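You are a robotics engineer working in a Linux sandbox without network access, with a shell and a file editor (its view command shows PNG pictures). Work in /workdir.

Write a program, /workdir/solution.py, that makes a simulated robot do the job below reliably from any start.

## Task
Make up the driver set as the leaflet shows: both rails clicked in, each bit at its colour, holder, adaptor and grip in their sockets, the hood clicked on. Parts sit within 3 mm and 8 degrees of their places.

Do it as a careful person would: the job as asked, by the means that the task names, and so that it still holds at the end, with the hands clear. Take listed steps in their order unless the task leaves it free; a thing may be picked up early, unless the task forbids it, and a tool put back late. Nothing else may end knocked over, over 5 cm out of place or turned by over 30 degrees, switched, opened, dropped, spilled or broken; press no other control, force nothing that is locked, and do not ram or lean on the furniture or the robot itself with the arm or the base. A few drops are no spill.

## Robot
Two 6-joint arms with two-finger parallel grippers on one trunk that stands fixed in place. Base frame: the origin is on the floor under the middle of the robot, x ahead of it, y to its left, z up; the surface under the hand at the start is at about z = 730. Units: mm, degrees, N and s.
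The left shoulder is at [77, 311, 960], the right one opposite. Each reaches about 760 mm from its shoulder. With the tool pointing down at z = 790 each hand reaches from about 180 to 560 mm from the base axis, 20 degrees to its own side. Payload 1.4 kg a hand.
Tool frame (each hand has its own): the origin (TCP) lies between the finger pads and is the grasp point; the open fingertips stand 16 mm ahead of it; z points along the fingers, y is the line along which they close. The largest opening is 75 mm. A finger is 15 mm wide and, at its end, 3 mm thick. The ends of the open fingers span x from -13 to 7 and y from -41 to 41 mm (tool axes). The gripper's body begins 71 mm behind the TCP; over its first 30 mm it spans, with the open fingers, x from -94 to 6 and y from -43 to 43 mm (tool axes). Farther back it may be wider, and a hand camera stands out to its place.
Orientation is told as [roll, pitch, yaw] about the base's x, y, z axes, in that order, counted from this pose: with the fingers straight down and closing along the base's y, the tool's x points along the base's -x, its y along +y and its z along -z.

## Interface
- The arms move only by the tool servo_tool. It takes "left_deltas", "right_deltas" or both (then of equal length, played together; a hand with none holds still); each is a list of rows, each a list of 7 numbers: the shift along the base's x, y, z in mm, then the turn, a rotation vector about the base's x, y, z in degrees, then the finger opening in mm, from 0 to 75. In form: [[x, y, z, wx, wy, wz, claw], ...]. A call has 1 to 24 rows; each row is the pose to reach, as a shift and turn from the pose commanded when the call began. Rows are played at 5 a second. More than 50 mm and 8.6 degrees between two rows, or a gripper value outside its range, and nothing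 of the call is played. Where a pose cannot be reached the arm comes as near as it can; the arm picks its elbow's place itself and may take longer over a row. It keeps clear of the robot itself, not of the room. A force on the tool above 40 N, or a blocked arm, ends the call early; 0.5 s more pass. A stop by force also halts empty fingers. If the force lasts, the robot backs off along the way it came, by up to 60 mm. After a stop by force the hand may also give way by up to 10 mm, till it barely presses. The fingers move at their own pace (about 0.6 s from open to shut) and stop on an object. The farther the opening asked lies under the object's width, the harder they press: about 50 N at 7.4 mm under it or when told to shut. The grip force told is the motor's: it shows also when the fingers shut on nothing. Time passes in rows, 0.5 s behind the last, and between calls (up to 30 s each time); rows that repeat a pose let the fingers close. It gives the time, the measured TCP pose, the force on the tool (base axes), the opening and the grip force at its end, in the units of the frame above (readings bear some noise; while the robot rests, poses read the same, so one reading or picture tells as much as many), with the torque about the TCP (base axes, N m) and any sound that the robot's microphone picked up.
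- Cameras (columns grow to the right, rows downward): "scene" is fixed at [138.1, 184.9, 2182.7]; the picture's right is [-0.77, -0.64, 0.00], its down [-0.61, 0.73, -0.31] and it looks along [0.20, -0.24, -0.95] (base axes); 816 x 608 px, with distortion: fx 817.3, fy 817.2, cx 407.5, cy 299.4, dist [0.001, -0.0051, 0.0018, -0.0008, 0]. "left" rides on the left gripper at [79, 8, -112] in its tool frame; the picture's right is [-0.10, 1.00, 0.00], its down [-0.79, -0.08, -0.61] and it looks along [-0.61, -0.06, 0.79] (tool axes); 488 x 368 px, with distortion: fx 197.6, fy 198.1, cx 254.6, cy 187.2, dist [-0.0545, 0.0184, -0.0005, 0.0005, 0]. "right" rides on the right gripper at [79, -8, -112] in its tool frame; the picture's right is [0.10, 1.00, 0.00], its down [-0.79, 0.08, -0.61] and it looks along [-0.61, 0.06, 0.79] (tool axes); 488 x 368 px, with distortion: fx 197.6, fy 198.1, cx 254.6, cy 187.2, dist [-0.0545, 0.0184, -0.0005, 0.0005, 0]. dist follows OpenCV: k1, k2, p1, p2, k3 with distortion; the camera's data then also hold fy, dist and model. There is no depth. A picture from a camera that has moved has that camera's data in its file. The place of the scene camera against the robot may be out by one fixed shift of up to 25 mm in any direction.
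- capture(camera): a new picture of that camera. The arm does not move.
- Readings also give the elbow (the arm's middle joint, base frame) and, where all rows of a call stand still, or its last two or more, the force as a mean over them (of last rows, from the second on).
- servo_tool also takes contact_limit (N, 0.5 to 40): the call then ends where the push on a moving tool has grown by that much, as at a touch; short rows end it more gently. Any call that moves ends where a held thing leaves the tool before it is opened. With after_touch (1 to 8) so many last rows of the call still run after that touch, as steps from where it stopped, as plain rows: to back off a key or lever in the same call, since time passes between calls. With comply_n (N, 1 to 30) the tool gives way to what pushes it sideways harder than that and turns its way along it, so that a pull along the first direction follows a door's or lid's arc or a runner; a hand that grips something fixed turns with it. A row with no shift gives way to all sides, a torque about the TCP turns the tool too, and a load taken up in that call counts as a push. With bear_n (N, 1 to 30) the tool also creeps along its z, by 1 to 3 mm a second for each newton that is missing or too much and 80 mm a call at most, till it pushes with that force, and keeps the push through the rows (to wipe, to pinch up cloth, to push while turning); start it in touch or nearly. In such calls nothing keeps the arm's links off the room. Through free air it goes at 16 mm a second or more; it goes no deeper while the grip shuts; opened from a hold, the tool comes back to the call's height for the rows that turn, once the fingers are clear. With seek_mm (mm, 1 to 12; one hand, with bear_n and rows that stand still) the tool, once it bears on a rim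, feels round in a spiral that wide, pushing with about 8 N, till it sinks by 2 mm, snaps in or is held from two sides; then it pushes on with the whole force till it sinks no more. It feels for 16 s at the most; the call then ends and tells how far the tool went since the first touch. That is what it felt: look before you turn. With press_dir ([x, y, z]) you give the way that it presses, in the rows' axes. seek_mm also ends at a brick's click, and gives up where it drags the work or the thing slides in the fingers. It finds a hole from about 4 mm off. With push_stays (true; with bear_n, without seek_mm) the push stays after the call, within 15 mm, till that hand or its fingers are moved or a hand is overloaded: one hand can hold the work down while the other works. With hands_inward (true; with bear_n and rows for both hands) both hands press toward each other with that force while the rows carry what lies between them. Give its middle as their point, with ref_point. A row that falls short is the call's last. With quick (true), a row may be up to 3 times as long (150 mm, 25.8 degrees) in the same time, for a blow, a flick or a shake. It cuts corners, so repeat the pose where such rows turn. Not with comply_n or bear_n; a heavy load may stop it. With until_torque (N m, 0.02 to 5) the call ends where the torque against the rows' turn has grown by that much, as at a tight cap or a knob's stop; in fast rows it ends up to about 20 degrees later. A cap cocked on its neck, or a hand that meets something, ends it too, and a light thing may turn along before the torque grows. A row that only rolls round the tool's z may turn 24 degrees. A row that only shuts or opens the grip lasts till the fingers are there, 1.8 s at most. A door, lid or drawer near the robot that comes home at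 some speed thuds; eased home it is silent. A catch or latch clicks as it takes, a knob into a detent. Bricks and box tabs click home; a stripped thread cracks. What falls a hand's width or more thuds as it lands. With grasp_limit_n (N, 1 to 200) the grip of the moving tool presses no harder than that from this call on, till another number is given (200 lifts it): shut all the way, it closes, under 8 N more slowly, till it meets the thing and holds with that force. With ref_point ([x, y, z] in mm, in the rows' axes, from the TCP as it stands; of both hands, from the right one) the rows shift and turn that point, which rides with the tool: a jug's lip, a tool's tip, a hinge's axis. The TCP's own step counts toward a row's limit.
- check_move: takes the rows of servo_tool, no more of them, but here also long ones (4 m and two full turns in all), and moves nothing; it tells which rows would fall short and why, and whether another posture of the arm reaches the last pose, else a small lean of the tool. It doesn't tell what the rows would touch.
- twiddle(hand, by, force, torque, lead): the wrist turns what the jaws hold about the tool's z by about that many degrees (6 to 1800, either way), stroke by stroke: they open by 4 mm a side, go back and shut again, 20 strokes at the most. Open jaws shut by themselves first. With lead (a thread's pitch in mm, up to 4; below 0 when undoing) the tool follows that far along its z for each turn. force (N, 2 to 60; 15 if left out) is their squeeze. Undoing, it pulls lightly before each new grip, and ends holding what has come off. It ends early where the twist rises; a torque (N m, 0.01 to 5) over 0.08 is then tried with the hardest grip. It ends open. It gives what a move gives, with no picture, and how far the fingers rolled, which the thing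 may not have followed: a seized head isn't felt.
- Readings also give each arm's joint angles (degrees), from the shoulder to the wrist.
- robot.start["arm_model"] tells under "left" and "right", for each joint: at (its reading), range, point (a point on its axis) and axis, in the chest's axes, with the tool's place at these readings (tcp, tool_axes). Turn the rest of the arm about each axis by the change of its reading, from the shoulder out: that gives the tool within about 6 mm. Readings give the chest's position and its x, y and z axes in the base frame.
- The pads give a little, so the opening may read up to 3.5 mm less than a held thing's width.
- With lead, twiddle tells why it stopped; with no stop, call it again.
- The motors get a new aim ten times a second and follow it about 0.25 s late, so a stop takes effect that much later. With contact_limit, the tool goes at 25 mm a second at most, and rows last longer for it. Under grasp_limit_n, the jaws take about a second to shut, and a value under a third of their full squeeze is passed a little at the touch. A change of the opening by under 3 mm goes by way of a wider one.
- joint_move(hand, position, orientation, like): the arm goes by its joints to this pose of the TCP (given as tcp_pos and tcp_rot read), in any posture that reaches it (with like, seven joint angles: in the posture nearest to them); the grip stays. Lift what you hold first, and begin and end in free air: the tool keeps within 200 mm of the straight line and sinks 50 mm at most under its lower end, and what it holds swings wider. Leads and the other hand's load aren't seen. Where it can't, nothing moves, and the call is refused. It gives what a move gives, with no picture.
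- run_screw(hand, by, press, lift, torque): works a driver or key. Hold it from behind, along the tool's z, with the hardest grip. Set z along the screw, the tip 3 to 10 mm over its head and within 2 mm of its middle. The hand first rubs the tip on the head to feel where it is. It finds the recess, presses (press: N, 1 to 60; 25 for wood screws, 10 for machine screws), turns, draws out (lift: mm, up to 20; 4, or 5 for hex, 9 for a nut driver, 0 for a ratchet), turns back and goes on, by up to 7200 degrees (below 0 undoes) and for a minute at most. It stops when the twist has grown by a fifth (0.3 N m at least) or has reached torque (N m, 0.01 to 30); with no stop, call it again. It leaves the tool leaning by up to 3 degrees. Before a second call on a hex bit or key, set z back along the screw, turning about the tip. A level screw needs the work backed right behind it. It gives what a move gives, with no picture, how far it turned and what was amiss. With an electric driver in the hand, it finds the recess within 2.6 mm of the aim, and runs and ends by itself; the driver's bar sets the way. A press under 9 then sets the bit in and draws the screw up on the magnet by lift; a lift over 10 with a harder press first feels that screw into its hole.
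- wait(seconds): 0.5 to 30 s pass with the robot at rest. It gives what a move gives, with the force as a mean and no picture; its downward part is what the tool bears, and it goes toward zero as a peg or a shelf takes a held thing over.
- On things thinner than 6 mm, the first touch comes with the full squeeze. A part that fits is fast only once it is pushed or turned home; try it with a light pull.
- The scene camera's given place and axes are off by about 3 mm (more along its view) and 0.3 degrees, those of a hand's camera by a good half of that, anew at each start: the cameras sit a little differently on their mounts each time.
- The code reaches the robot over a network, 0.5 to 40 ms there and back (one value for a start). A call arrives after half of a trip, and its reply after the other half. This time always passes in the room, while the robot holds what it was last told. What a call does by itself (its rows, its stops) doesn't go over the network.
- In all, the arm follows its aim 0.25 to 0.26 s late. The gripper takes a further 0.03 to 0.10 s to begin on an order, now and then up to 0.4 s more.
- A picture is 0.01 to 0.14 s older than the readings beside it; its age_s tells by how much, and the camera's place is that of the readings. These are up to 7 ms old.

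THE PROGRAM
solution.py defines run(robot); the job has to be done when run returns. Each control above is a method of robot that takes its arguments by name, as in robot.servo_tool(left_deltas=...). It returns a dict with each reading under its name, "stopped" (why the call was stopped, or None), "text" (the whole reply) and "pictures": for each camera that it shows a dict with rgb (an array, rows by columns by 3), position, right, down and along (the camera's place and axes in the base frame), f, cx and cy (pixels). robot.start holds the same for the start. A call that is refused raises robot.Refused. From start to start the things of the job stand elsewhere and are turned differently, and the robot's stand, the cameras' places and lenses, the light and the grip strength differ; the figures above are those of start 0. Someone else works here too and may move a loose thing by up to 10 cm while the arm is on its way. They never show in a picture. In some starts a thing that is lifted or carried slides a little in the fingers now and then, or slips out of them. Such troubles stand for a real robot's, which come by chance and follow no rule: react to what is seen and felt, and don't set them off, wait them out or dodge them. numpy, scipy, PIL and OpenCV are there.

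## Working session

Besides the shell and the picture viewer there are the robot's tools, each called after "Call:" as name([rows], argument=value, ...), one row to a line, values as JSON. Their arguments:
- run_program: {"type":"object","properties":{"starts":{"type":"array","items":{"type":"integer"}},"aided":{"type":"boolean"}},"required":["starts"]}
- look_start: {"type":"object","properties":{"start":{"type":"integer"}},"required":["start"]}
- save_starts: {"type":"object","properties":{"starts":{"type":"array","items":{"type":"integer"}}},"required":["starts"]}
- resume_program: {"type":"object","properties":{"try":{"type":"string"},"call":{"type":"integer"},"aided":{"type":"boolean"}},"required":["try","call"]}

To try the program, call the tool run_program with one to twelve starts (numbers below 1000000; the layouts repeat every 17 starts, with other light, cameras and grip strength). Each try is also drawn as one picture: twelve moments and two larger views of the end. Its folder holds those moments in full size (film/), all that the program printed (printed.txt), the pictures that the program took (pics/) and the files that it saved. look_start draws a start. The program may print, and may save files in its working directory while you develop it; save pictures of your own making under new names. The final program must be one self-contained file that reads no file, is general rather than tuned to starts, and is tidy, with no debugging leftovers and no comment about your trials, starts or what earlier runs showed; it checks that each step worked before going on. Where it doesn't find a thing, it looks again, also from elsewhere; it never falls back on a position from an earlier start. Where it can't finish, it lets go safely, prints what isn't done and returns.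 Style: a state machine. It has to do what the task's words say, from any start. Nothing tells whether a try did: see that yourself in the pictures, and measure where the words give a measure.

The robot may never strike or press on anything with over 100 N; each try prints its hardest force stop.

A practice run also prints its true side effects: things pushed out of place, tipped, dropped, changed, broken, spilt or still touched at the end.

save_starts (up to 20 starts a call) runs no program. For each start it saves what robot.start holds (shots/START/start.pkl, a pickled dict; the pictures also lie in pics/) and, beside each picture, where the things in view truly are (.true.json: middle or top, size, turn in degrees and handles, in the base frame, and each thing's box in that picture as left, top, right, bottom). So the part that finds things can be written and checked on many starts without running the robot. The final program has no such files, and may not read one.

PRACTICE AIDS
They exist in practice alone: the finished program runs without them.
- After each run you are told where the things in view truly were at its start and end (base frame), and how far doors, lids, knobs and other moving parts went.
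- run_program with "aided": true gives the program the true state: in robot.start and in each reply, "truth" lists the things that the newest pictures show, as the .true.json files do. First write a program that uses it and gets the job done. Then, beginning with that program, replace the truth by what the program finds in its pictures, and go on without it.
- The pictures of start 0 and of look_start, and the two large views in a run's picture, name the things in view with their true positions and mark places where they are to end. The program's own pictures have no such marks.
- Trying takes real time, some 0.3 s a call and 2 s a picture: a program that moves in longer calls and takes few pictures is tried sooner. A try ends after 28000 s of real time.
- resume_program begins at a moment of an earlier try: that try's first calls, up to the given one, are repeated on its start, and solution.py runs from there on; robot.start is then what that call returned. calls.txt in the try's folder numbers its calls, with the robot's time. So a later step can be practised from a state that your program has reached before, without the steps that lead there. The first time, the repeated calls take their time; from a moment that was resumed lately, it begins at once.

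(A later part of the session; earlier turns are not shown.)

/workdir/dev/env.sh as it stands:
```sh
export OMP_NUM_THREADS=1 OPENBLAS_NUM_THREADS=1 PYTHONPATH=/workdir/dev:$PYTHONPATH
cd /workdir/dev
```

Call:
run_program(starts=[34,38,43,47,36,41], aided=true)

```text
start 34: the program ran to its end; ended at 2640 s after 1402 calls; force stops 0; side effects: none; picture: runs/029_start34/film.png
truly, at the start (base frame, mm): red collar bit middle [560.0, 130.0, 765.0], turned -90.0 degrees; orange collar bit middle [500.0, 90.0, 765.0], turned -90.0 degrees; yellow collar bit middle [560.0, 50.0, 765.0], turned -90.0 degrees; green collar bit middle [500.0, 170.0, 765.0], turned -90.0 degrees; blue collar bit middle [500.0, 50.0, 765.0], turned -90.0 degrees; purple collar bit middle [560.0, 90.0, 765.0], turned -90.0 degrees; pink collar bit middle [500.0, 130.0, 765.0], turned -90.0 degrees; white collar bit middle [560.0, 170.0, 765.0], turned -90.0 degrees; silver bit holder middle [485.0, -365.0, 767.0], turned -90.0 degrees; gold socket adaptor middle [499.0, -265.0, 762.0], turned 141.0 degrees; stubby grip middle [502.0, -405.0, 765.0], turned -43.0 degrees; bit rail middle [679.0, -61.0, 747.0], turned 165.0 degrees; bit rail middle [694.0, -204.0, 747.0], turned 148.0 degrees; clear hood middle [657.0, -386.0, 770.0], turned -97.0 degrees; driver case middle [520.0, -130.0, 749.0], turned -90.0 degrees; driver set board middle [560.0, -130.0, 742.0], turned -90.0 degrees
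truly, at the end (base frame, mm): red collar bit middle [527.0, -49.0, 773.0], turned -150.0 degrees; orange collar bit middle [528.0, -72.0, 773.0], turned -30.0 degrees; yellow collar bit middle [528.0, -93.0, 773.0], turned 140.0 degrees; green collar bit middle [527.0, -115.0, 773.0], turned -150.0 degrees; blue collar bit middle [527.0, -143.0, 773.0], turned -89.0 degrees; purple collar bit middle [527.0, -165.0, 773.0], turned -29.0 degrees; pink collar bit middle [528.0, -187.0, 773.0], turned -30.0 degrees; white collar bit middle [528.0, -209.0, 773.0], turned 89.0 degrees; silver bit holder middle [504.0, -69.0, 773.0], turned -150.0 degrees; gold socket adaptor middle [504.0, -129.0, 768.0], turned 101.0 degrees; stubby grip middle [504.0, -189.0, 771.0], turned 47.0 degrees; bit rail middle [528.0, -82.0, 753.0], turned -90.0 degrees; bit rail middle [528.0, -176.0, 753.0], turned -90.0 degrees; clear hood middle [515.0, -130.0, 777.0], turned 90.0 degrees; driver case middle [521.0, -129.0, 749.0], turned -90.0 degrees; driver set board middle [560.0, -130.0, 742.0], turned -90.0 degrees
Not in place: hood

start 38: the program ran to its end; ended at 2179 s after 1229 calls; force stops 0; side effects: none; picture: runs/029_start38/film.png
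truly, at the start (base frame, mm): red collar bit middle [510.0, 180.0, 765.0], turned -90.0 degrees; orange collar bit middle [450.0, 140.0, 765.0], turned -90.0 degrees; yellow collar bit middle [510.0, 100.0, 765.0], turned -90.0 degrees; green collar bit middle [450.0, 220.0, 765.0], turned -90.0 degrees; blue collar bit middle [450.0, 100.0, 765.0], turned -90.0 degrees; purple collar bit middle [510.0, 140.0, 765.0], turned -90.0 degrees; pink collar bit middle [450.0, 180.0, 765.0], turned -90.0 degrees; white collar bit middle [510.0, 220.0, 765.0], turned -90.0 degrees; silver bit holder middle [435.0, -315.0, 767.0], turned -90.0 degrees; gold socket adaptor middle [405.0, -264.0, 762.0], turned -170.0 degrees; stubby grip middle [365.0, -507.0, 740.0], turned 1.0 degrees; bit rail middle [570.0, -20.0, 747.0], turned -90.0 degrees; bit rail middle [639.0, -223.0, 747.0], turned 40.0 degrees; clear hood middle [503.0, -445.0, 770.0], turned 83.0 degrees; driver case middle [470.0, -80.0, 749.0], turned -90.0 degrees; driver set board middle [510.0, -80.0, 742.0], turned -90.0 degrees
truly, at the end (base frame, mm): red collar bit middle [476.0, -1.0, 773.0], turned 150.0 degrees; orange collar bit middle [692.0, -118.0, 736.0], turned 4.0 degrees; yellow collar bit middle [476.0, -45.0, 773.0], turned -28.0 degrees; green collar bit middle [365.0, -30.0, 741.0], turned 117.0 degrees; blue collar bit middle [476.0, -95.0, 773.0], turned -150.0 degrees; purple collar bit middle [476.0, -117.0, 773.0], turned -28.0 degrees; pink collar bit middle [476.0, -139.0, 773.0], turned -29.0 degrees; white collar bit middle [476.0, -161.0, 773.0], turned -150.0 degrees; silver bit holder middle [452.0, -21.0, 773.0], turned -90.0 degrees; gold socket adaptor middle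 [457.0, -160.0, 759.0], turned 151.0 degrees; stubby grip middle [453.0, -141.0, 771.0], turned 29.0 degrees; bit rail middle [476.0, -34.0, 753.0], turned -90.0 degrees; bit rail middle [476.0, -128.0, 753.0], turned 90.0 degrees; clear hood middle [464.0, -81.0, 776.0], turned -90.0 degrees; blue plug middle [458.0, 622.0, 736.0], turned -90.0 degrees; driver case middle [469.0, -81.0, 749.0], turned -90.0 degrees
The set is made up.

start 43: the program ran to its end; ended at 2109 s after 1060 calls; force stops 0; side effects: none; picture: runs/029_start43/film.png
truly, at the start (base frame, mm): red collar bit middle [510.0, 230.0, 765.0], turned -90.0 degrees; orange collar bit middle [450.0, 190.0, 765.0], turned -90.0 degrees; yellow collar bit middle [510.0, 150.0, 765.0], turned -90.0 degrees; green collar bit middle [450.0, 270.0, 765.0], turned -90.0 degrees; blue collar bit middle [450.0, 150.0, 765.0], turned -90.0 degrees; purple collar bit middle [510.0, 190.0, 765.0], turned -90.0 degrees; pink collar bit middle [450.0, 230.0, 765.0], turned -90.0 degrees; white collar bit middle [510.0, 270.0, 765.0], turned -90.0 degrees; silver bit holder middle [435.0, -265.0, 767.0], turned -90.0 degrees; gold socket adaptor middle [414.0, -235.0, 762.0], turned 89.0 degrees; stubby grip middle [468.0, -409.0, 765.0], turned -8.0 degrees; bit rail middle [614.0, 68.0, 747.0], turned 159.0 degrees; bit rail middle [618.0, -46.0, 747.0], turned 7.0 degrees; clear hood middle [559.0, -312.0, 770.0], turned -70.0 degrees; driver case middle [470.0, -30.0, 749.0], turned -90.0 degrees; driver set board middle [510.0, -30.0, 742.0], turned -90.0 degrees
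truly, at the end (base frame, mm): red collar bit middle [476.0, 51.0, 773.0], turned 86.0 degrees; orange collar bit middle [476.0, 29.0, 773.0], turned -92.0 degrees; yellow collar bit middle [476.0, 7.0, 773.0], turned -92.0 degrees; green collar bit middle [471.0, 268.0, 754.0], turned -105.0 degrees; blue collar bit middle [476.0, -43.0, 773.0], turned -149.0 degrees; purple collar bit middle [476.0, -65.0, 773.0], turned 151.0 degrees; pink collar bit middle [476.0, -88.0, 773.0], turned -90.0 degrees; white collar bit middle [476.0, -110.0, 773.0], turned -150.0 degrees; silver bit holder middle [433.0, -266.0, 767.0], turned -91.0 degrees; gold socket adaptor middle [452.0, -29.0, 768.0], turned -26.0 degrees; stubby grip middle [453.0, -90.0, 771.0], turned 43.0 degrees; bit rail middle [476.0, -76.0, 753.0], turned 90.0 degrees; bit rail middle [476.0, 18.0, 753.0], turned 90.0 degrees; clear hood middle [464.0, -29.0, 776.0], turned 90.0 degrees
The set is made up.

start 47: the program ran to its end; ended at 2235 s after 1217 calls; force stops 0; side effects: none; picture: runs/029_start47/film.png
truly, at the start (base frame, mm): red collar bit middle [510.0, 180.0, 765.0], turned -90.0 degrees; orange collar bit middle [450.0, 140.0, 765.0], turned -90.0 degrees; yellow collar bit middle [510.0, 100.0, 765.0], turned -90.0 degrees; green collar bit middle [450.0, 220.0, 765.0], turned -90.0 degrees; blue collar bit middle [450.0, 100.0, 765.0], turned -90.0 degrees; purple collar bit middle [510.0, 140.0, 765.0], turned -90.0 degrees; pink collar bit middle [450.0, 180.0, 765.0], turned -90.0 degrees; white collar bit middle [510.0, 220.0, 765.0], turned -90.0 degrees; silver bit holder middle [435.0, -315.0, 767.0], turned -90.0 degrees; gold socket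 adaptor middle [472.0, -270.0, 762.0], turned 19.0 degrees; stubby grip middle [348.0, -383.0, 755.0], turned 115.0 degrees; bit rail middle [578.0, 41.0, 747.0], turned -84.0 degrees; bit rail middle [589.0, -127.0, 747.0], turned -54.0 degrees; clear hood middle [542.0, -310.0, 770.0], turned 80.0 degrees; blue plug middle [458.0, 622.0, 736.0], turned -90.0 degrees; driver case middle [470.0, -80.0, 749.0], turned -90.0 degrees
truly, at the end (base frame, mm): red collar bit middle [476.0, 0.0, 773.0], turned -86.0 degrees; orange collar bit middle [477.0, -22.0, 773.0], turned -90.0 degrees; yellow collar bit middle [476.0, -44.0, 773.0], turned -89.0 degrees; blue collar bit middle [476.0, -94.0, 773.0], turned -90.0 degrees; purple collar bit middle [477.0, -116.0, 773.0], turned -28.0 degrees; pink collar bit middle [476.0, -138.0, 773.0], turned -90.0 degrees; white collar bit middle [476.0, -160.0, 773.0], turned -150.0 degrees; silver bit holder middle [427.0, -316.0, 775.0], turned -90.0 degrees; gold socket adaptor middle [336.0, -84.0, 736.0], turned 119.0 degrees; stubby grip middle [453.0, -141.0, 771.0], turned 24.0 degrees; bit rail middle [476.0, -33.0, 753.0], turned -90.0 degrees; bit rail middle [476.0, -127.0, 753.0], turned 90.0 degrees; clear hood middle [464.0, -80.0, 776.0], turned 90.0 degrees; blue plug middle [458.0, 622.0, 736.0], turned -90.0 degrees; driver case middle [469.0, -80.0, 749.0], turned -90.0 degrees
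The set is made up.

start 36: the program ran to its end; ended at 1692 s after 911 calls; force stops 0; side effects: none; picture: runs/029_start36/film.png
truly, at the start (base frame, mm): red collar bit middle [560.0, 230.0, 765.0], turned -90.0 degrees; orange collar bit middle [500.0, 190.0, 765.0], turned -90.0 degrees; yellow collar bit middle [560.0, 150.0, 765.0], turned -90.0 degrees; green collar bit middle [500.0, 270.0, 765.0], turned -90.0 degrees; blue collar bit middle [500.0, 150.0, 765.0], turned -90.0 degrees; purple collar bit middle [560.0, 190.0, 765.0], turned -90.0 degrees; pink collar bit middle [500.0, 230.0, 765.0], turned -90.0 degrees; white collar bit middle [560.0, 270.0, 765.0], turned -90.0 degrees; silver bit holder middle [485.0, -265.0, 767.0], turned -90.0 degrees; gold socket adaptor middle [411.0, -137.0, 752.0], turned 133.0 degrees; stubby grip middle [401.0, -331.0, 755.0], turned -176.0 degrees; bit rail middle [663.0, 7.0, 747.0], turned -8.0 degrees; bit rail middle [622.0, -50.0, 747.0], turned -19.0 degrees; clear hood middle [561.0, -298.0, 770.0], turned -73.0 degrees; blue plug middle [508.0, 672.0, 736.0], turned -90.0 degrees
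truly, at the end (base frame, mm): red collar bit middle [526.0, 49.0, 773.0], turned -91.0 degrees; orange collar bit middle [508.0, 12.0, 755.0], turned 106.0 degrees; yellow collar bit middle [527.0, 5.0, 773.0], turned 24.0 degrees; green collar bit middle [527.0, -17.0, 773.0], turned -150.0 degrees; blue collar bit middle [526.0, -45.0, 773.0], turned 162.0 degrees; purple collar bit middle [375.0, -35.0, 736.0], turned -136.0 degrees; pink collar bit middle [527.0, -89.0, 773.0], turned -30.0 degrees; white collar bit middle [586.0, 134.0, 746.0], turned 19.0 degrees; silver bit holder middle [503.0, 29.0, 773.0], turned -149.0 degrees; gold socket adaptor middle [393.0, -69.0, 736.0], turned 43.0 degrees; stubby grip middle [503.0, -91.0, 771.0], turned -123.0 degrees; bit rail middle [526.0, -78.0, 753.0], turned -90.0 degrees; bit rail middle [527.0, 16.0, 753.0], turned 90.0 degrees; clear hood middle [515.0, -31.0, 776.0], turned 90.0 degrees; blue plug middle [508.0, 672.0, 736.0], turned -90.0 degrees
The set is made up.

start 41: the program ran to its end; ended at 2079 s after 1011 calls; force stops 0; side effects: none; picture: runs/029_start41/film.png
truly, at the start (base frame, mm): red collar bit middle [510.0, 280.0, 765.0], turned -90.0 degrees; orange collar bit middle [450.0, 240.0, 765.0], turned -90.0 degrees; yellow collar bit middle [510.0, 200.0, 765.0], turned -90.0 degrees; green collar bit middle [450.0, 320.0, 765.0], turned -90.0 degrees; blue collar bit middle [450.0, 200.0, 765.0], turned -90.0 degrees; purple collar bit middle [510.0, 240.0, 765.0], turned -90.0 degrees; pink collar bit middle [450.0, 280.0, 765.0], turned -90.0 degrees; white collar bit middle [510.0, 320.0, 765.0], turned -90.0 degrees; silver bit holder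 middle [435.0, -215.0, 767.0], turned -90.0 degrees; gold socket adaptor middle [413.0, -173.0, 762.0], turned -117.0 degrees; stubby grip middle [437.0, -410.0, 740.0], turned -2.0 degrees; bit rail middle [644.0, 75.0, 747.0], turned 66.0 degrees; bit rail middle [620.0, -106.0, 747.0], turned 58.0 degrees; clear hood middle [587.0, -283.0, 770.0], turned -46.0 degrees; blue plug middle [458.0, 722.0, 736.0], turned -90.0 degrees
truly, at the end (base frame, mm): red collar bit middle [453.0, 131.0, 750.0], turned 7.0 degrees; orange collar bit middle [453.0, 55.0, 752.0], turned 159.0 degrees; yellow collar bit middle [476.0, 56.0, 773.0], turned -101.0 degrees; green collar bit middle [477.0, 34.0, 773.0], turned -91.0 degrees; blue collar bit middle [476.0, 5.0, 773.0], turned -90.0 degrees; purple collar bit middle [476.0, -16.0, 773.0], turned 151.0 degrees; pink collar bit middle [472.0, 278.0, 754.0], turned -105.0 degrees; white collar bit middle [476.0, -60.0, 773.0], turned 150.0 degrees; silver bit holder middle [452.0, 79.0, 773.0], turned -149.0 degrees; gold socket adaptor middle [452.0, 20.0, 768.0], turned 153.0 degrees; stubby grip middle [452.0, -41.0, 771.0], turned -133.0 degrees; bit rail middle [476.0, 67.0, 753.0], turned 90.0 degrees; bit rail middle [476.0, -27.0, 753.0], turned 90.0 degrees; clear hood middle [581.0, -201.0, 770.0], turned 41.0 degrees; blue plug middle [458.0, 722.0, 736.0], turned -90.0 degrees
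The set is made up.
```

```bash
cd /workdir; . dev/env.sh; cat sm.py; python3 sm.py 029 2>&1 | cut -c1-220 | head -150
```

```text
import sys,glob,re,collections
for d in sorted(glob.glob('/workdir/runs/%s_start*'%sys.argv[1])):
    L=open(d+'/out.txt').read().splitlines();ev=[];cur='';per=collections.OrderedDict();last=0
    for l in L:
        w=l.split()
        if len(w)<2: continue
        n=int(w[0])
        if w[1].isupper() and w[1] not in('SETBACK','END'):
            per[cur]=per.get(cur,0)+n-last;last=n
            if w[1] not in ('CHOOSE',): cur=w[2][:4]
            if w[1] in('FIND','BACK_OFF','SET_DOWN','DRAW_IN','INSPECT','EXAMINE'): ev.append('%d:%s.%s'%(n,w[1][:4],w[2][:3]))
        elif w[1]=='SETBACK': ev.append('%d:!%s'%(n,' '.join(w[2:])[:34]))
        elif w[1] in('slid','doubt'): ev.append('%d:%s.%s'%(n,w[1],w[2][:3]))
        elif 'LOST' in l: ev.append('%d:LOST'%n)
    out=[]
    for e in ev:
        k=e.split(':',1)[1]
        if out and out[-1][1]==k: out[-1][2]+=1
        else: out.append([e,k,1])
    print(d.split('_')[-1],L[-1],'|',' '.join('%s%d'%(k,v) for k,v in per.items() if k));print('   ',' '.join(e+('*%d'%c if c>1 else '') for e,k,c in out))
start34 1402 END cpu 305 real 2932 | None24 rail208 red32 oran284 yell99 gree33 blue31 purp22 pink22 whit52 hold27 adap190 grip259 hood117
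    26:doubt.rai 35:!the jaws hold the rail by its edge 39:doubt.rai 56:SET_.rai 71:FIND.rai 75:doubt.rai 81:slid.rai 97:doubt.rai 111:!the jaws hold the rail by its edge 115:doubt.rai 128:SET_.rai 136:FIND.rai 140:doubt
start36 911 END cpu 242 real 1998 | None23 grip54 rail143 red26 oran160 yell50 gree27 blue39 purp124 adap129 pink33 whit28 hold29 hood44
    23:FIND.gri 51:doubt.rai 65:!dropped on purpose 67:!the jaws are empty 68:FIND.rai 72:doubt.rai 96:BACK.rai*3 150:doubt.rai 159:SET_.rai 172:doubt.rai 227:slid.ora 230:!dropped on purpose 232:!the jaws are empty 234:
start38 1229 END cpu 254 real 2477 | None23 grip56 rail80 red23 oran170 yell25 gree163 blue27 purp26 pink25 whit343 hold24 adap194 hood48
    23:FIND.gri 51:doubt.rai 59:!dropped on purpose 61:!the jaws are empty 63:FIND.rai 67:doubt.rai 77:slid.rai 97:doubt.rai 162:!dropped on purpose 164:!the jaws are empty 165:FIND.ora*5 331:slid.yel 359:!dropped on pur
start41 1011 END cpu 405 real 2343 | None23 rail104 red157 oran107 yell119 gree27 blue29 purp26 pink42 whit32 hold27 adap28 grip83 hood205
    25:doubt.rai 38:SET_.rai 48:doubt.rai*2 93:SET_.rai 102:doubt.rai 138:slid.red 142:!dropped on purpose 144:!the jaws are empty 146:FIND.red*3 284:doubt.red 296:!dropped on purpose 298:!the jaws are empty 300:FIND.ora
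start43 1060 END cpu 325 real 2357 | None23 grip234 rail75 red35 oran34 yell29 gree228 blue30 purp29 pink24 whit25 adap29 hold227 hood36
    23:FIND.gri 37:doubt.ada 43:doubt.rai 52:!dropped on purpose 54:!the jaws are empty 56:FIND.rai 60:doubt.rai 71:slid.rai 91:doubt.rai 137:BACK.red 163:!dropped on purpose 167:slid.ora 221:!dropped on purpose 223:!the
start47 1217 END cpu 355 real 3062 | None23 rail92 red426 oran28 yell25 gree28 blue59 purp33 pink29 whit35 hold228 adap128 grip26 hood55
    26:doubt.rai 44:SET_.rai 53:doubt.rai*2 98:slid.rai 125:!dropped on purpose 127:!the jaws are empty 128:FIND.red 132:doubt.red 132:FIND.red 192:BACK.red*8 503:!the part does not go in 506:slid.red 508:SET_.red 548:sl
```

```bash
cd /workdir; . dev/env.sh; python3 sm.py 029 2>&1 | sed 's/!dropped on purpose/DROP/g; s/!the jaws are empty/EMPTY/g' | fold -w 240; grep -h "DROP\|SKIP" ../runs/029_start*/out.txt | wc -l
```

```text
start34 1402 END cpu 305 real 2932 | None24 rail208 red32 oran284 yell99 gree33 blue31 purp22 pink22 whit52 hold27 adap190 grip259 hood117
    26:doubt.rai 35:!the jaws hold the rail by its edge 39:doubt.rai 56:SET_.rai 71:FIND.rai 75:doubt.rai 81:slid.rai 97:doubt.rai 111:!the jaws hold the rail by its edge 115:doubt.rai 128:SET_.rai 136:FIND.rai 140:doubt.rai 174:BACK.rai 19
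6:!stopped in row 3 (right hand): the 200:slid.rai 202:SET_.rai 211:doubt.rai 279:DROP 281:EMPTY 283:FIND.ora*4 563:DROP 565:EMPTY 566:FIND.yel 585:SET_.yel 606:slid.yel 606:SET_.yel 695:slid.blu 768:SET_.whi 844:DROP 846:EMPTY 848:FIND.ada
*2 933:slid.ada 947:BACK.ada*3 1035:DROP 1037:EMPTY 1039:FIND.gri*4 1283:INSP.hoo 1290:DRAW.hoo 1292:doubt.hoo 1299:LOST 1301:doubt.hoo*2 1317:slid.hoo 1321:DROP 1323:EMPTY 1324:FIND.hoo*2
start36 911 END cpu 242 real 1998 | None23 grip54 rail143 red26 oran160 yell50 gree27 blue39 purp124 adap129 pink33 whit28 hold29 hood44
    23:FIND.gri 51:doubt.rai 65:DROP 67:EMPTY 68:FIND.rai 72:doubt.rai 96:BACK.rai*3 150:doubt.rai 159:SET_.rai 172:doubt.rai 227:slid.ora 230:DROP 232:EMPTY 234:FIND.ora*5 391:DROP 393:EMPTY 395:FIND.yel 435:slid.gre 464:slid.blu 501:DROP 
503:EMPTY 504:FIND.pur 539:doubt.ada 557:FIND.pur 570:doubt.pur 570:FIND.pur 593:SET_.pur 616:!the jaws have something wider 618:FIND.ada 684:slid.pin 717:DROP 719:EMPTY 720:FIND.whi*6 765:FIND.ada 777:SET_.ada 805:!the jaws have something 
wider 807:FIND.ada 812:doubt.ada 812:FIND.ada 829:doubt.ada 829:FIND.ada 837:doubt.ada 865:INSP.hoo 873:doubt.hoo*2 888:slid.hoo
start38 1229 END cpu 254 real 2477 | None23 grip56 rail80 red23 oran170 yell25 gree163 blue27 purp26 pink25 whit343 hold24 adap194 hood48
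    23:FIND.gri 51:doubt.rai 59:DROP 61:EMPTY 63:FIND.rai 67:doubt.rai 77:slid.rai 97:doubt.rai 162:DROP 164:EMPTY 165:FIND.ora*5 331:slid.yel 359:DROP 361:EMPTY 363:FIND.gre 379:SET_.gre 386:FIND.gre 403:slid.gre 403:SET_.gre*2 428:FIND.gr
e*2 509:doubt.gre 600:DROP 602:EMPTY 603:FIND.whi 615:SET_.whi*2 648:FIND.whi 665:slid.whi 665:SET_.whi 687:slid.whi*2 698:BACK.whi*3 730:SET_.whi 750:slid.whi 762:BACK.whi*8 882:!the part does not go in 887:SET_.whi 904:slid.whi 965:DROP 9
67:EMPTY 968:FIND.ada 972:doubt.ada 972:FIND.ada 1022:doubt.hoo 1032:FIND.ada*2 1179:INSP.hoo 1188:doubt.hoo 1196:DROP 1198:EMPTY 1199:FIND.hoo 1203:doubt.hoo
start41 1011 END cpu 405 real 2343 | None23 rail104 red157 oran107 yell119 gree27 blue29 purp26 pink42 whit32 hold27 adap28 grip83 hood205
    25:doubt.rai 38:SET_.rai 48:doubt.rai*2 93:SET_.rai 102:doubt.rai 138:slid.red 142:DROP 144:EMPTY 146:FIND.red*3 284:doubt.red 296:DROP 298:EMPTY 300:FIND.ora 310:doubt.ora 310:FIND.ora*6 403:DROP 405:EMPTY 407:FIND.yel 425:doubt.yel 42
5:FIND.yel 449:slid.yel 451:SET_.yel 476:slid.yel 476:SET_.yel 598:DROP 600:EMPTY 601:FIND.pin 611:doubt.pin 611:FIND.pin 616:doubt.pin 616:FIND.pin 619:!the hand fell short*4 676:slid.hol 734:!stopped in row 21 (right hand): th 736:EMPTY 7
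37:FIND.gri 752:SET_.gri*2 804:INSP.hoo 814:doubt.hoo 825:DROP 827:EMPTY 828:FIND.hoo*4
start43 1060 END cpu 325 real 2357 | None23 grip234 rail75 red35 oran34 yell29 gree228 blue30 purp29 pink24 whit25 adap29 hold227 hood36
    23:FIND.gri 37:doubt.ada 43:doubt.rai 52:DROP 54:EMPTY 56:FIND.rai 60:doubt.rai 71:slid.rai 91:doubt.rai 137:BACK.red 163:DROP 167:slid.ora 221:DROP 223:EMPTY 224:FIND.gre*4 486:slid.pur 550:doubt.ada 550:FIND.ada 556:doubt.ada 561:DROP
 563:EMPTY 564:FIND.hol 574:doubt.ada 617:FIND.hol*3 817:DROP 819:EMPTY 821:FIND.gri*3 1022:INSP.hoo 1031:doubt.hoo
start47 1217 END cpu 355 real 3062 | None23 rail92 red426 oran28 yell25 gree28 blue59 purp33 pink29 whit35 hold228 adap128 grip26 hood55
    26:doubt.rai 44:SET_.rai 53:doubt.rai*2 98:slid.rai 125:DROP 127:EMPTY 128:FIND.red 132:doubt.red 132:FIND.red 192:BACK.red*8 503:!the part does not go in 506:slid.red 508:SET_.red 548:slid.ora 787:DROP 789:EMPTY 790:FIND.hol*4 1018:DRO
P 1020:EMPTY 1022:FIND.ada*2 1106:doubt.ada 1106:FIND.ada 1112:doubt.ada 1112:FIND.ada 1132:doubt.ada 1132:FIND.ada 1145:slid.gri 1160:INSP.hoo 1166:doubt.hoo*2 1178:DROP 1180:EMPTY 1181:FIND.hoo 1185:doubt.hoo
48
```

```bash
cd /workdir; for s in 34 36 38 41 43 47; do echo == $s; grep -h " DROP\| SKIP" runs/029_start$s/out.txt | tr '\n' ';'; echo; done; ls runs/029_start34 | head -20; cat dev/rig.py | head -80; cat dev/cr.py dev/show.sh
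```

```text
== 34
279 DROP orange bit DOWN [526.5 -77.6 815.5];482 SKIP orange bit;563 DROP yellow bit CROSS [532.7 -78.5 854.3];844 DROP adaptor DOWN [504.6 -132.6 800.2];1035 DROP grip DOWN [506.6 -191.8 804.0];1225 SKIP grip;1321 DROP hood DOWN [516.9 -125.8 834.0];
== 36
65 DROP rail CROSS [534.0 -37.7 850.6];230 DROP orange bit DOWN [526.6 30.8 805.2];317 SKIP orange bit;391 DROP yellow bit DOWN [528.3 5.3 807.5];501 DROP purple bit LIFT [560.1 192.9 857.8];618 SKIP purple bit;717 DROP white bit CROSS [571.9 105.6 862.6];736 SKIP white bit;837 SKIP adaptor;
== 38
59 DROP rail DOWN [474.7 -43.1 790.4];162 DROP orange bit CROSS [476.8 -16.2 858.0];321 SKIP orange bit;359 DROP green bit DOWN [479.5 -64.0 811.7];509 SKIP green bit;600 DROP white bit CROSS [525.6 76.2 858.7];965 DROP adaptor CROSS [445.0 -111.1 862.4];1092 SKIP adaptor;1196 DROP hood CROSS [502.5 -420.8 882.5];
== 41
142 DROP red bit DOWN [479.7 103.6 815.3];284 SKIP red bit;296 DROP orange bit DOWN [482.4 81.0 811.5];391 SKIP orange bit;403 DROP yellow bit DOWN [479.0 59.2 805.1];598 DROP pink bit LIFT [449.3 279.3 859.0];634 SKIP pink bit;825 DROP hood CROSS [512.3 -80.6 887.0];1009 SKIP hood;
== 43
52 DROP rail LIFT [596.0 -49.4 824.6];163 DROP orange bit DOWN [479.2 25.3 808.1];221 DROP green bit LIFT [446.4 271.2 847.4];390 SKIP green bit;561 DROP holder LIFT [435.2 -263.9 867.0];729 SKIP holder;817 DROP grip DOWN [453.7 -88.0 805.4];959 SKIP grip;
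== 47
125 DROP red bit LIFT [510.9 182.1 856.1];787 DROP holder LIFT [435.3 -320.6 871.3];954 SKIP holder;1018 DROP adaptor DOWN [451.7 -69.3 818.3];1134 SKIP adaptor;1178 DROP hood CROSS [529.4 -211.2 875.2];
calls.pkl
calls.txt
film
film.png
out.txt
pics
printed.txt
shots.pkl
solution.py
# development only: a robot wrapper that logs all calls, and one that plays them back
import pickle,os,time
class Rig:
    def __init__(s,robot):
        s.robot=robot;s.start=robot.start;s.Refused=robot.Refused;s.last=dict(robot.start);s.f=open('calls.pkl','wb');s.n=0
        pickle.dump(('start',{},dict(robot.start)),s.f)
    def __getattr__(s,name):
        if name.startswith('__') or name=='replay': raise AttributeError(name)
        def call(**kw):
            s.n+=1;t0=time.time()
            try: o=getattr(s.robot,name)(**kw)
            except s.Refused as e:
                pickle.dump((name,kw,{'refused':str(e)}),s.f);s.f.flush();raise
            s.last=dict(o);s.last['real']=time.time()-t0;pickle.dump((name,kw,s.last),s.f);s.f.flush();return o
        return call
def load(p):
    out=[]
    with open(p,'rb') as f:
        while True:
            try: out.append(pickle.load(f))
            except (EOFError,pickle.UnpicklingError): return out
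class Halt(BaseException): pass
class Replay:
    replay=True
    class Refused(Exception): pass
    def __init__(s,run,stop=10**9): s.C=load(f'/workdir/runs/{run}/calls.pkl');s.start=s.last=s.C[0][2];s.n=0;s.stop=stop
    def __getattr__(s,name):
        if name.startswith('__'): raise AttributeError(name)
        def call(**kw):
            if s.n>=s.stop or s.n+1>=len(s.C): raise Halt('end at %d'%s.n)
            if s.C[s.n+1][0]!=name: raise Halt('diverged at %d: %s, was %s'%(s.n+1,name,s.C[s.n+1][0]))
            s.n+=1;o=s.last=s.C[s.n][2]
            if 'refused' in o: raise s.Refused(o['refused'])
            return o
        return call
class Resumed:
    "replays the first n calls of a run, then goes live"
    def __init__(s,robot,run,n): s.robot=robot;s.old=Replay(run);s.k=n;s.start=s.old.start;s.Refused=robot.Refused
    def __getattr__(s,name):
        if name.startswith('__'): raise AttributeError(name)
        def call(**kw):
            if s.old.n<s.k:
                try: return getattr(s.old,name)(**kw)
                except s.old.Refused as e: raise s.Refused(str(e))
            return getattr(s.robot,name)(**kw)
        return call
# cr.py RUN '[calls]' partname scale half : raw | overlay crops around a part
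from ds import *
run,ks,name,sc,h=sys.argv[1],eval(sys.argv[2]),sys.argv[3],float(sys.argv[4]),int(sys.argv[5])
ims=[];L=[]
for s,v,B,K,T in looks(run,ks):
    P=[(p,k) for p,k in zip(s['parts'],K) if p[0]==name]
    if P:
        p,k=max(P,key=lambda x:x[0][2]);c=v.pixels(carry(v.placing(k),PARTS[name].middle))
    else:
        f=[f for n,f,t in T if n==name][-1];c=v.project(carry(f,PARTS[name].middle))
    c=np.clip(c,h,np.array(v.valid.shape[::-1])-h-1).astype(int);crop=(c[0]-h,c[1]-h,c[0]+h,c[1]+h)
    ims+=[overlay(v,[Body(BOARD,pose((0,0,-1e4)))],sc,crop),overlay(v,B+K,sc,crop)];L+=[s['n']]*2
mont(ims,int(sys.argv[6]) if len(sys.argv)>6 else 4,1,'/workdir/v/a.png',L)
#!/bin/bash
# show.sh RUN from to : compact log
awk -v a=$2 -v b=$3 '$1>=a && $1<=b' /workdir/runs/$1/out.txt | grep -v -E 'CHOOSE|look . +m (0.[6-9].|1.00) n [0-9]* a 0 +$' | sed -E 's/  +/ /g; s/([ [-])0\.([0-9])/\1.\2/g; s/ a 0//; s/TRUE-EST/TE/' | cut -c1-140
```

```bash
cd /workdir; cat src/36_finder.py
```

```text
# ---------------------------------------------------------------------------------------------
# Finding parts: first by colours that nothing known explains, then by their edges.
# ---------------------------------------------------------------------------------------------

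SIGHT, CLOSE_SIGHT = 300.0, 250.0           # how far off a part is made out on open ground, and among other things
WORK_WIDTH = 490.0                          # to either side of the board's middle; other things stand beyond
LEANING_PLAY = np.array([2, 2, 1, 3, 3, 3])
LENIENT = np.float32([0.7, 0.55, 0.55, 0.55])       # a part's colours are less sure than the background's


def tones(colours):
    """Colours as brightness and tint, scaled so that 1 is a plain difference."""
    colours = np.float32(colours) + 10
    total = colours.sum(-1, keepdims=True)
    return np.concatenate([np.log(total) / 0.4, colours / total / 0.035], -1)


def apart(these, those):
    gap = these - those
    return np.sqrt(np.einsum("...c,...c->...", gap, gap))


def colour_gain(view, bodies):
    """How the camera renders each colour, told by the board's wood."""
    grid = lattice(*(range(0, size, 6) for size in view.valid.shape[::-1]))[None]
    wood = view.inside(grid) & (np.abs(view.cast(bodies, grid)[0] - WOOD) < 1).all(-1)
    return np.median(view.read(grid)[wood], axis=0) / WOOD if wood.sum() > 30 else np.ones(3)


def presence(view, bodies, body, gain):
    """How much more the picture's colours are those of a body than those of what lies behind it."""
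    pixels = view.project(carry(body.frame, body.shape.cloud))
    grid = lattice(*np.linspace(pixels.min(0), pixels.max(0), 25).T)[None]
    own, _, owner, trust = view.cast(bodies + [body], grid)
    mine = (owner == len(bodies)) & view.inside(grid) & (trust > 0.12)
    shown, own, behind = (tones(colours[mine]) for colours in (view.read(grid) / gain, own, view.cast(bodies, grid)[0]))
    return np.sum(apart(shown, behind).clip(0, 3) - apart(shown * LENIENT, own * LENIENT).clip(0, 3)) / (len(own) + 1)


class Finder:
    """What one view shows besides the known bodies, of which the board is the first."""

    def __init__(self, view, bodies, ground):
        self.view, self.bodies, self.ground, self.top = view, list(bodies), ground, bodies[0].frame[2, 3]
        self.holes = bodies[0].frame @ level_poses([hole + (0,) for hole in RACK_HOLES + STAND_HOLES], [-90])
        rows, columns = view.valid.shape
        self.grid = np.stack(np.meshgrid(np.arange(0, columns, 2.0), np.arange(0, rows, 2.0)), -1)
        drawn, _, owner, _ = view.cast(bodies, self.grid)
        soft = cv2.GaussianBlur(view.image, (0, 0), 0.7)
        coarse, valid = soft[::2, ::2], view.valid[::2, ::2]
        gain = colour_gain(view, bodies)
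        table = valid & (owner < 0) & (apart(tones(coarse / gain), tones(UNKNOWN)) < 2)
        if table.sum() > 300:
            drawn[owner < 0] = np.median(coarse[table], axis=0) / gain
        self.tones, self.unlikes = tones(soft / gain), {}
        self.odd = apart(self.tones, tones(cv2.medianBlur(np.uint8(soft), 61) / gain))
        expected = tones(np.pad(drawn.repeat(2, 0).repeat(2, 1), ((2, 2), (2, 2), (0, 0)), "edge"))
        for down, right in itertools.product((0, 2, 4), repeat=2):
            self.odd = np.minimum(self.odd, apart(self.tones, expected[down:down + rows, right:right + columns]))
        self.open = view.valid & ~self.widened(np.isin(owner, [k for k, body in enumerate(bodies) if body.on_hand]))
        self.odd[self.widened(np.isin(owner, [k for k, body in enumerate(bodies)
                                              if isinstance(body, Part) and body.shape.bulk == body.shape.pieces]))] = 0
        self.known = Edges(view, bodies, 2.0)
        offset, alike = self.known.match(view, 2.0)
        self.confirmed = (alike > 0.6) & (np.abs(offset) < 1.2)
        explained = np.zeros((rows, columns), np.uint8)
        explained[tuple(np.round(self.known.pixels[self.confirmed]).astype(int).T[::-1])] = 1
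        self.rest = copy.copy(view)         # the view without the edges that are explained
        self.rest.blurred = {1.5: view.slopes(1.5) * (1 - cv2.dilate(explained, np.ones((5, 5))))[..., None]}

    def widened(self, mask):
        """A mask on the coarse grid, as one on the picture with a small rim."""
        rows, columns = self.view.valid.shape
        return cv2.dilate(np.uint8(mask), np.ones((3, 3))).repeat(2, 0).repeat(2, 1)[:rows, :columns] > 0

    def unlike(self, colour):
        if tuple(colour) not in self.unlikes:
            self.unlikes[tuple(colour)] = apart(self.tones * LENIENT, tones(colour) * LENIENT).clip(0.6)
        return self.unlikes[tuple(colour)]

    def speaks_for(self, piece):
        """How much each pixel speaks for this piece. A thin red one shows only as a line of its tint."""
        if np.ptp(piece.corners, axis=0).min() < 2.5:
            line = cv2.morphologyEx(self.tones[..., 1] - self.tones[..., 2], cv2.MORPH_TOPHAT, np.ones((7, 7)))
            return cv2.dilate(3 * line * (self.odd > 0.25) - 1, np.ones((3, 3)))
        return np.minimum(self.odd, 2.5) - np.minimum(self.unlike(piece.colours[0]), self.unlike(piece.colours[-1]))

    def evidence(self, part):
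        """Points inside the part, their pieces and weights, and each piece's picture of what speaks for it."""
        pieces = [piece for piece in part.shape.pieces if piece.trust > 0.5 and np.ptp(piece.corners, axis=0).min() > 1]
        samples = [piece.samples() for piece in pieces]
        which = np.repeat(np.arange(len(pieces)), [len(points) for points in samples])
        weights = np.array([1.0 + (np.ptp(piece.corners, axis=0)[:2].min() > 11) for piece in pieces])[which]
        maps = np.clip([self.speaks_for(piece) for piece in pieces], -1, 1.5) * self.open
        return np.vstack(samples), which, weights / weights.sum(), maps

    def likeness(self, evidence, frames):
        """How well the colours fit the part at each frame, as far as it is in sight."""
        points, which, weights, maps = evidence
        pixels = self.view.pixels(carry_each(inverse(self.view.camera) @ frames, points))
        at = np.clip(pixels + 0.5, 0, np.float32(self.open.shape[::-1]) - 1).astype(np.int32)
        return maps[which, at[..., 1], at[..., 0]] @ weights / (self.open[at[..., 1], at[..., 0]] @ weights).clip(0.6)

    def guesses(self, part, evidence, floors):
        """The part in each of its rests at each pixel that has its colours."""
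        points, which, weights, maps = evidence
        main = np.bincount(which, weights).argmax()
        anchor = points[which == main].mean(0)
        strength = cv2.blur(maps[main].clip(0), (5, 5))[::2, ::2]
        rays = self.view.ground(self.grid, self.top + anchor[2] / 2) - self.view.camera[:3, 3]
        strength[(np.linalg.norm(rays, axis=-1) > SIGHT + 25) | (rays @ self.view.camera[:3, 2] < 0)] = 0
        pixels = self.grid[strength > max(0.15, np.sort(strength, axis=None)[-600])]
        for (rest, headings), (floor, within) in itertools.product(part.rests, floors):
            held = carry(rest, anchor)
            places = self.view.ground(pixels, self.top + floor + held[2]) - EZ * held[2]
            places = places[(np.abs(self.ground.under(places) - self.top - floor) < within)
                            & (np.abs(places[:, 1] - self.bodies[0].frame[1, 3]) < WORK_WIDTH)]
            for some in np.array_split(places, len(places) * len(headings) // 4000 + 1) if len(places) else []:
                yield level_poses(some, headings) @ shifted(rest, -held * (1, 1, 0))

    @staticmethod
    def around(part, frame, count, shift, spin):
        """Poses spread evenly about this one: shifted on the floor, along and across, and turned if that shows."""
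        centre, shows = carry(frame, part.middle), np.ptp(part.rests[0][1]) > 0 or frame[2, 2] < 0.9
        steps = (2 * qmc.Halton(3, scramble=False).random(count) - 1) * (*np.broadcast_to(shift, 2), spin * shows)
        turns = pose(centre) @ level_poses([(0, 0, 0)], steps[:, 2]) @ pose(-centre)
        return shifted(turns @ frame, steps * (1, 1, 0) @ turn(EZ * azimuth(frame[:, 0])).T)

    def leaning(self, part, frame):
        """The poses near this one in which the part would lean on uneven ground and that fit the edges best."""
        trial = Body(part.outline, frame)
        for count, shift, spin in ((110, 13, 14), (50, 4, 5)):
            level = nudged(trial.frame, np.r_[0, 0, 0, np.degrees(np.cross(trial.frame[:3, :3] @ frame[2, :3], EZ))])
            laid = np.array([self.ground.laid(part, some) for some in self.around(part, level, count, shift, spin)])
            laid = laid[laid[:, 2, :3] @ frame[2, :3] < 0.999]
            if not len(laid):
                return []
            trial.frame = laid[len(laid) // 2]
            sweep(self.rest, [trial], trial, np.concatenate([self.around(part, some, 20, shift / 4, spin / 4) for some in laid]), 1.5)
        return part.doubles(trial.frame)

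    def drop(self, part, frame):
        """How far this pose is from one in which the part would rest."""
        return np.abs(np.diff(carry_each(np.array([frame, self.ground.laid(part, frame)]), part.shape.cloud)[..., 2], axis=0)).mean()

    def settle(self, part, start, evidence, in_hole=False, askew=False):
        """Fits the part from this pose and tells the merit of the fit."""
        trial = Body(part.shape, start, LEANING_PLAY if askew else part.resting_play(start, 0.7 if in_hole else 3, 6))
        scene = [body.backdrop() for body in self.bodies] + [trial]
        if not in_hole:
            search(self.view, scene, trial, rounds=(2.0, 1.2))
        fit([self.view], scene, (2.5, 1.5))
        if askew and trial.match > 0.5:     # one view leaves its depth open: it is where it would rest
            ray = unit(carry(trial.frame, part.middle) - self.view.camera[:3, 3])
            trial.frame = min((shifted(trial.frame, ray * depth) for depth in range(-9, 16, 3)),
                              key=lambda frame: self.drop(part, frame))
            fit([self.view], scene, (2.5, 1.5))
        cloud, trial.centre = carry(trial.frame, part.shape.cloud), carry(trial.frame, part.middle)
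        trial.in_hole, trial.askew, trial.rivals = in_hole, askew, []
        trial.among = not in_hole and self.ground.under(cloud[cloud[:, 2] < cloud[:, 2].min() + 5]).max() > self.top + 4
        trial.colour = self.likeness(evidence, trial.frame[None])[0]
        drop = 0 if in_hole else self.drop(part, trial.frame)
        oddity = 0.08 * askew + 0.05 * (1 - start[2, 2]) + np.clip((drop - 1.5) / 10, 0, 0.45)
        trial.merit = trial.match + min(len(evidence[0]) / 50, 0.5) * np.clip(trial.colour, in_hole - 1, 1) - oddity
        trial.rank = trial.merit + 0.3 * np.log1p(trial.seen * trial.match) - 0.3 * askew
        trial.credible = self.credible(part, trial)
        return trial

    def credible(self, part, trial):
        """Whether the fit is good, near and in plain sight, and the edges that it would hide are hidden indeed."""
        cloud = carry(trial.frame, part.shape.cloud)
        pixels = np.clip(self.view.project(cloud) + 0.5, 0, np.array(self.open.shape[::-1]) - 1).astype(int)
        trial.sight = self.open[pixels[:, 1], pixels[:, 0]].mean()
        reach = length(cloud.mean(0) - self.view.camera[:3, 3])
        hidden = np.all([self.view.cast([trial], self.known.pixels + side * self.known.across)[2] == 0
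                         for side in (-2, 2)], axis=0) if len(self.confirmed) else []
        trial.through = 0 if trial.in_hole else self.confirmed[hidden].sum() / (np.sum(hidden) + 4 + trial.seen / 10)
        trial.reach = reach  #D
        if trial.among and (trial.through > 0.25 or reach > CLOSE_SIGHT or trial.seen < 20):
            return False
        return (trial.sight > 0.7 and (trial.through < 0.35 or trial.match > 0.8 or trial.merit > 1.1)
                and reach < SIGHT and trial.seen > 8 and trial.match > 0.25 + min(trial.seen, 100) / 300 and trial.merit > 0.7)

    def in_holes(self, part):
        """The best fit of a part in the holes of the racks."""
        if not part.lead_in:
            return None
        evidence, near = self.evidence(part), self.view.inside(self.view.project(self.holes[:, :3, 3]))
        scores = np.where(near, self.likeness(evidence, self.holes), -9)
        enough = 0.2 if len(evidence[0]) > 15 else -2           # few points tell nothing against it
        trials = [self.settle(part, hole, evidence, True) for hole in self.holes[scores > enough]]
        return max((trial for trial in trials if trial.credible), key=lambda trial: trial.merit, default=None)

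    def candidates(self, part, evidence, anywhere):
        """Poses at the places that have the part's colours, with a score for colours and edges."""
        batches = list(self.guesses(part, evidence, [(-BOARD_THICK, 2), (0, 4)] + [(9, 6)] * anywhere))
        if not batches:
            return
        frames, scores = np.concatenate(batches), np.concatenate([self.likeness(evidence, some) for some in batches])
        centres, others = carry_each(frames, [part.middle])[:, 0], [body.backdrop() for body in self.bodies[:2]]
        for _ in range(50 if anywhere else 20):
            k = scores.argmax()
            if scores[k] < 0.12:
                break
            trial = Body(part.outline, frames[k])
            for count, shift, spin in part.sweeps:
                edges = sweep(self.rest, others + [trial], trial, self.around(part, trial.frame, count, shift, spin), 1.5)
            yield edges + 0.25 * min(self.likeness(evidence, trial.frame[None])[0], 1), trial.frame
            alike = (np.abs(frames[:, 2, 2] - frames[k, 2, 2]) < 0.5) | isinstance(part, Block)
            scores[alike & (np.linalg.norm(centres - centres[k], axis=1) < 14)] = -1

    def fits_on_floors(self, part, evidence, anywhere):
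        """Fits from the best candidates; near uneven ground also askew."""
        ranked = sorted(self.candidates(part, evidence, anywhere), key=lambda pair: -pair[0])
        centres = carry_each(np.reshape([frame for _, frame in ranked], (-1, 4, 4)), [part.middle])
        twins = np.tril(np.linalg.norm(centres - centres[:, 0], axis=2) < 4, -1).any(1)
        for score, frame in list(itertools.compress(ranked, ~twins))[:6 if anywhere else 3]:
            if score < 0.6 * ranked[0][0]:
                break
            trials = [self.settle(part, start, evidence) for start in part.doubles(frame)]
            cloud = carry(frame, part.shape.cloud)
            floor = cloud[:, 2].min()
            around = self.ground.under(cloud[cloud[:, 2] < floor + 5, None] + lattice((-8, 0, 8), (-8, 0, 8), [0]))
            if np.abs(around - floor).max() > 4 and 0.3 < max(trial.match for trial in trials) < 0.85:
                trials += [self.settle(part, start, evidence, askew=True) for start in self.leaning(part, frame)]
            yield from trials

    def on_floors(self, part, anywhere=False):
        """The best fit of a part on the table or the board, or also on what stands there.
        Its rivals, the poses that fit nearly as well, are tried first in the next view, each with its handicap."""
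        if part.racked and not anywhere:
            return None
        evidence = self.evidence(part)
        trials = [self.settle(part, frame, evidence, askew=askew) for frame, askew, _ in part.rivals]
        for trial, (*_, handicap) in zip(trials, part.rivals):
            trial.rank += (0.6 - handicap) / 2
        if isinstance(part, Peg) and trials:
            trials += [self.settle(part, frame, evidence, askew=trials[0].askew)
                       for frame in part.doubles(trials[0].frame)[1:]]
        if not any(trial.credible and trial.match > 0.68 and not trial.askew for trial in trials):
            trials += self.fits_on_floors(part, evidence, anywhere)
        trials.sort(key=lambda trial: -trial.rank)
        best = next((trial for trial in trials if trial.credible and (anywhere or not trial.among)), None)
        near = [trial for trial in trials if best and length(trial.centre - best.centre) < 30]
        if not near or (near[0] is not best and length(step_between(near[0].frame, best.frame)) > 8):
            return None
        if isinstance(part, Peg) and trials[0].rank > near[0].rank + 0.25:
            return None
        for trial in near:
            if trial.rank > best.rank - 0.6 and len(best.rivals) < 8 and all(
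                    length(step_between(trial.frame, rival[0])) > 8 for rival in best.rivals):
                best.rivals.append((trial.frame, trial.askew, best.rank - trial.rank))
        return best

    def assign(self, parts, sought=None):
        """The parts that this view shows, each with its fit. The surest has the first claim to a place."""
        parts = list(parts)
        for spot in (self.in_holes, lambda part: self.on_floors(part, part is sought)):
            fits = {part: spot(part) for part in parts}
            while any(fits.values()):
                part = max((part for part in fits if fits[part]),
                           key=lambda part: fits[part].merit - part.refuted_at(fits[part].centre))
                best = fits.pop(part)
                parts.remove(part)
                yield part, best
                covered = self.widened(self.view.cast([best], self.grid)[2] == 0)
                self.odd[covered] = 0
                self.bodies.append(best)
                self.holes = self.holes[np.linalg.norm(self.holes[:, :3, 3] - best.frame[:3, 3], axis=1) > 4]
                for other, trial in fits.items():
                    if trial and covered[self.widened(self.view.cast([trial], self.grid)[2] == 0)].any():
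                        fits[other] = spot(other)
```

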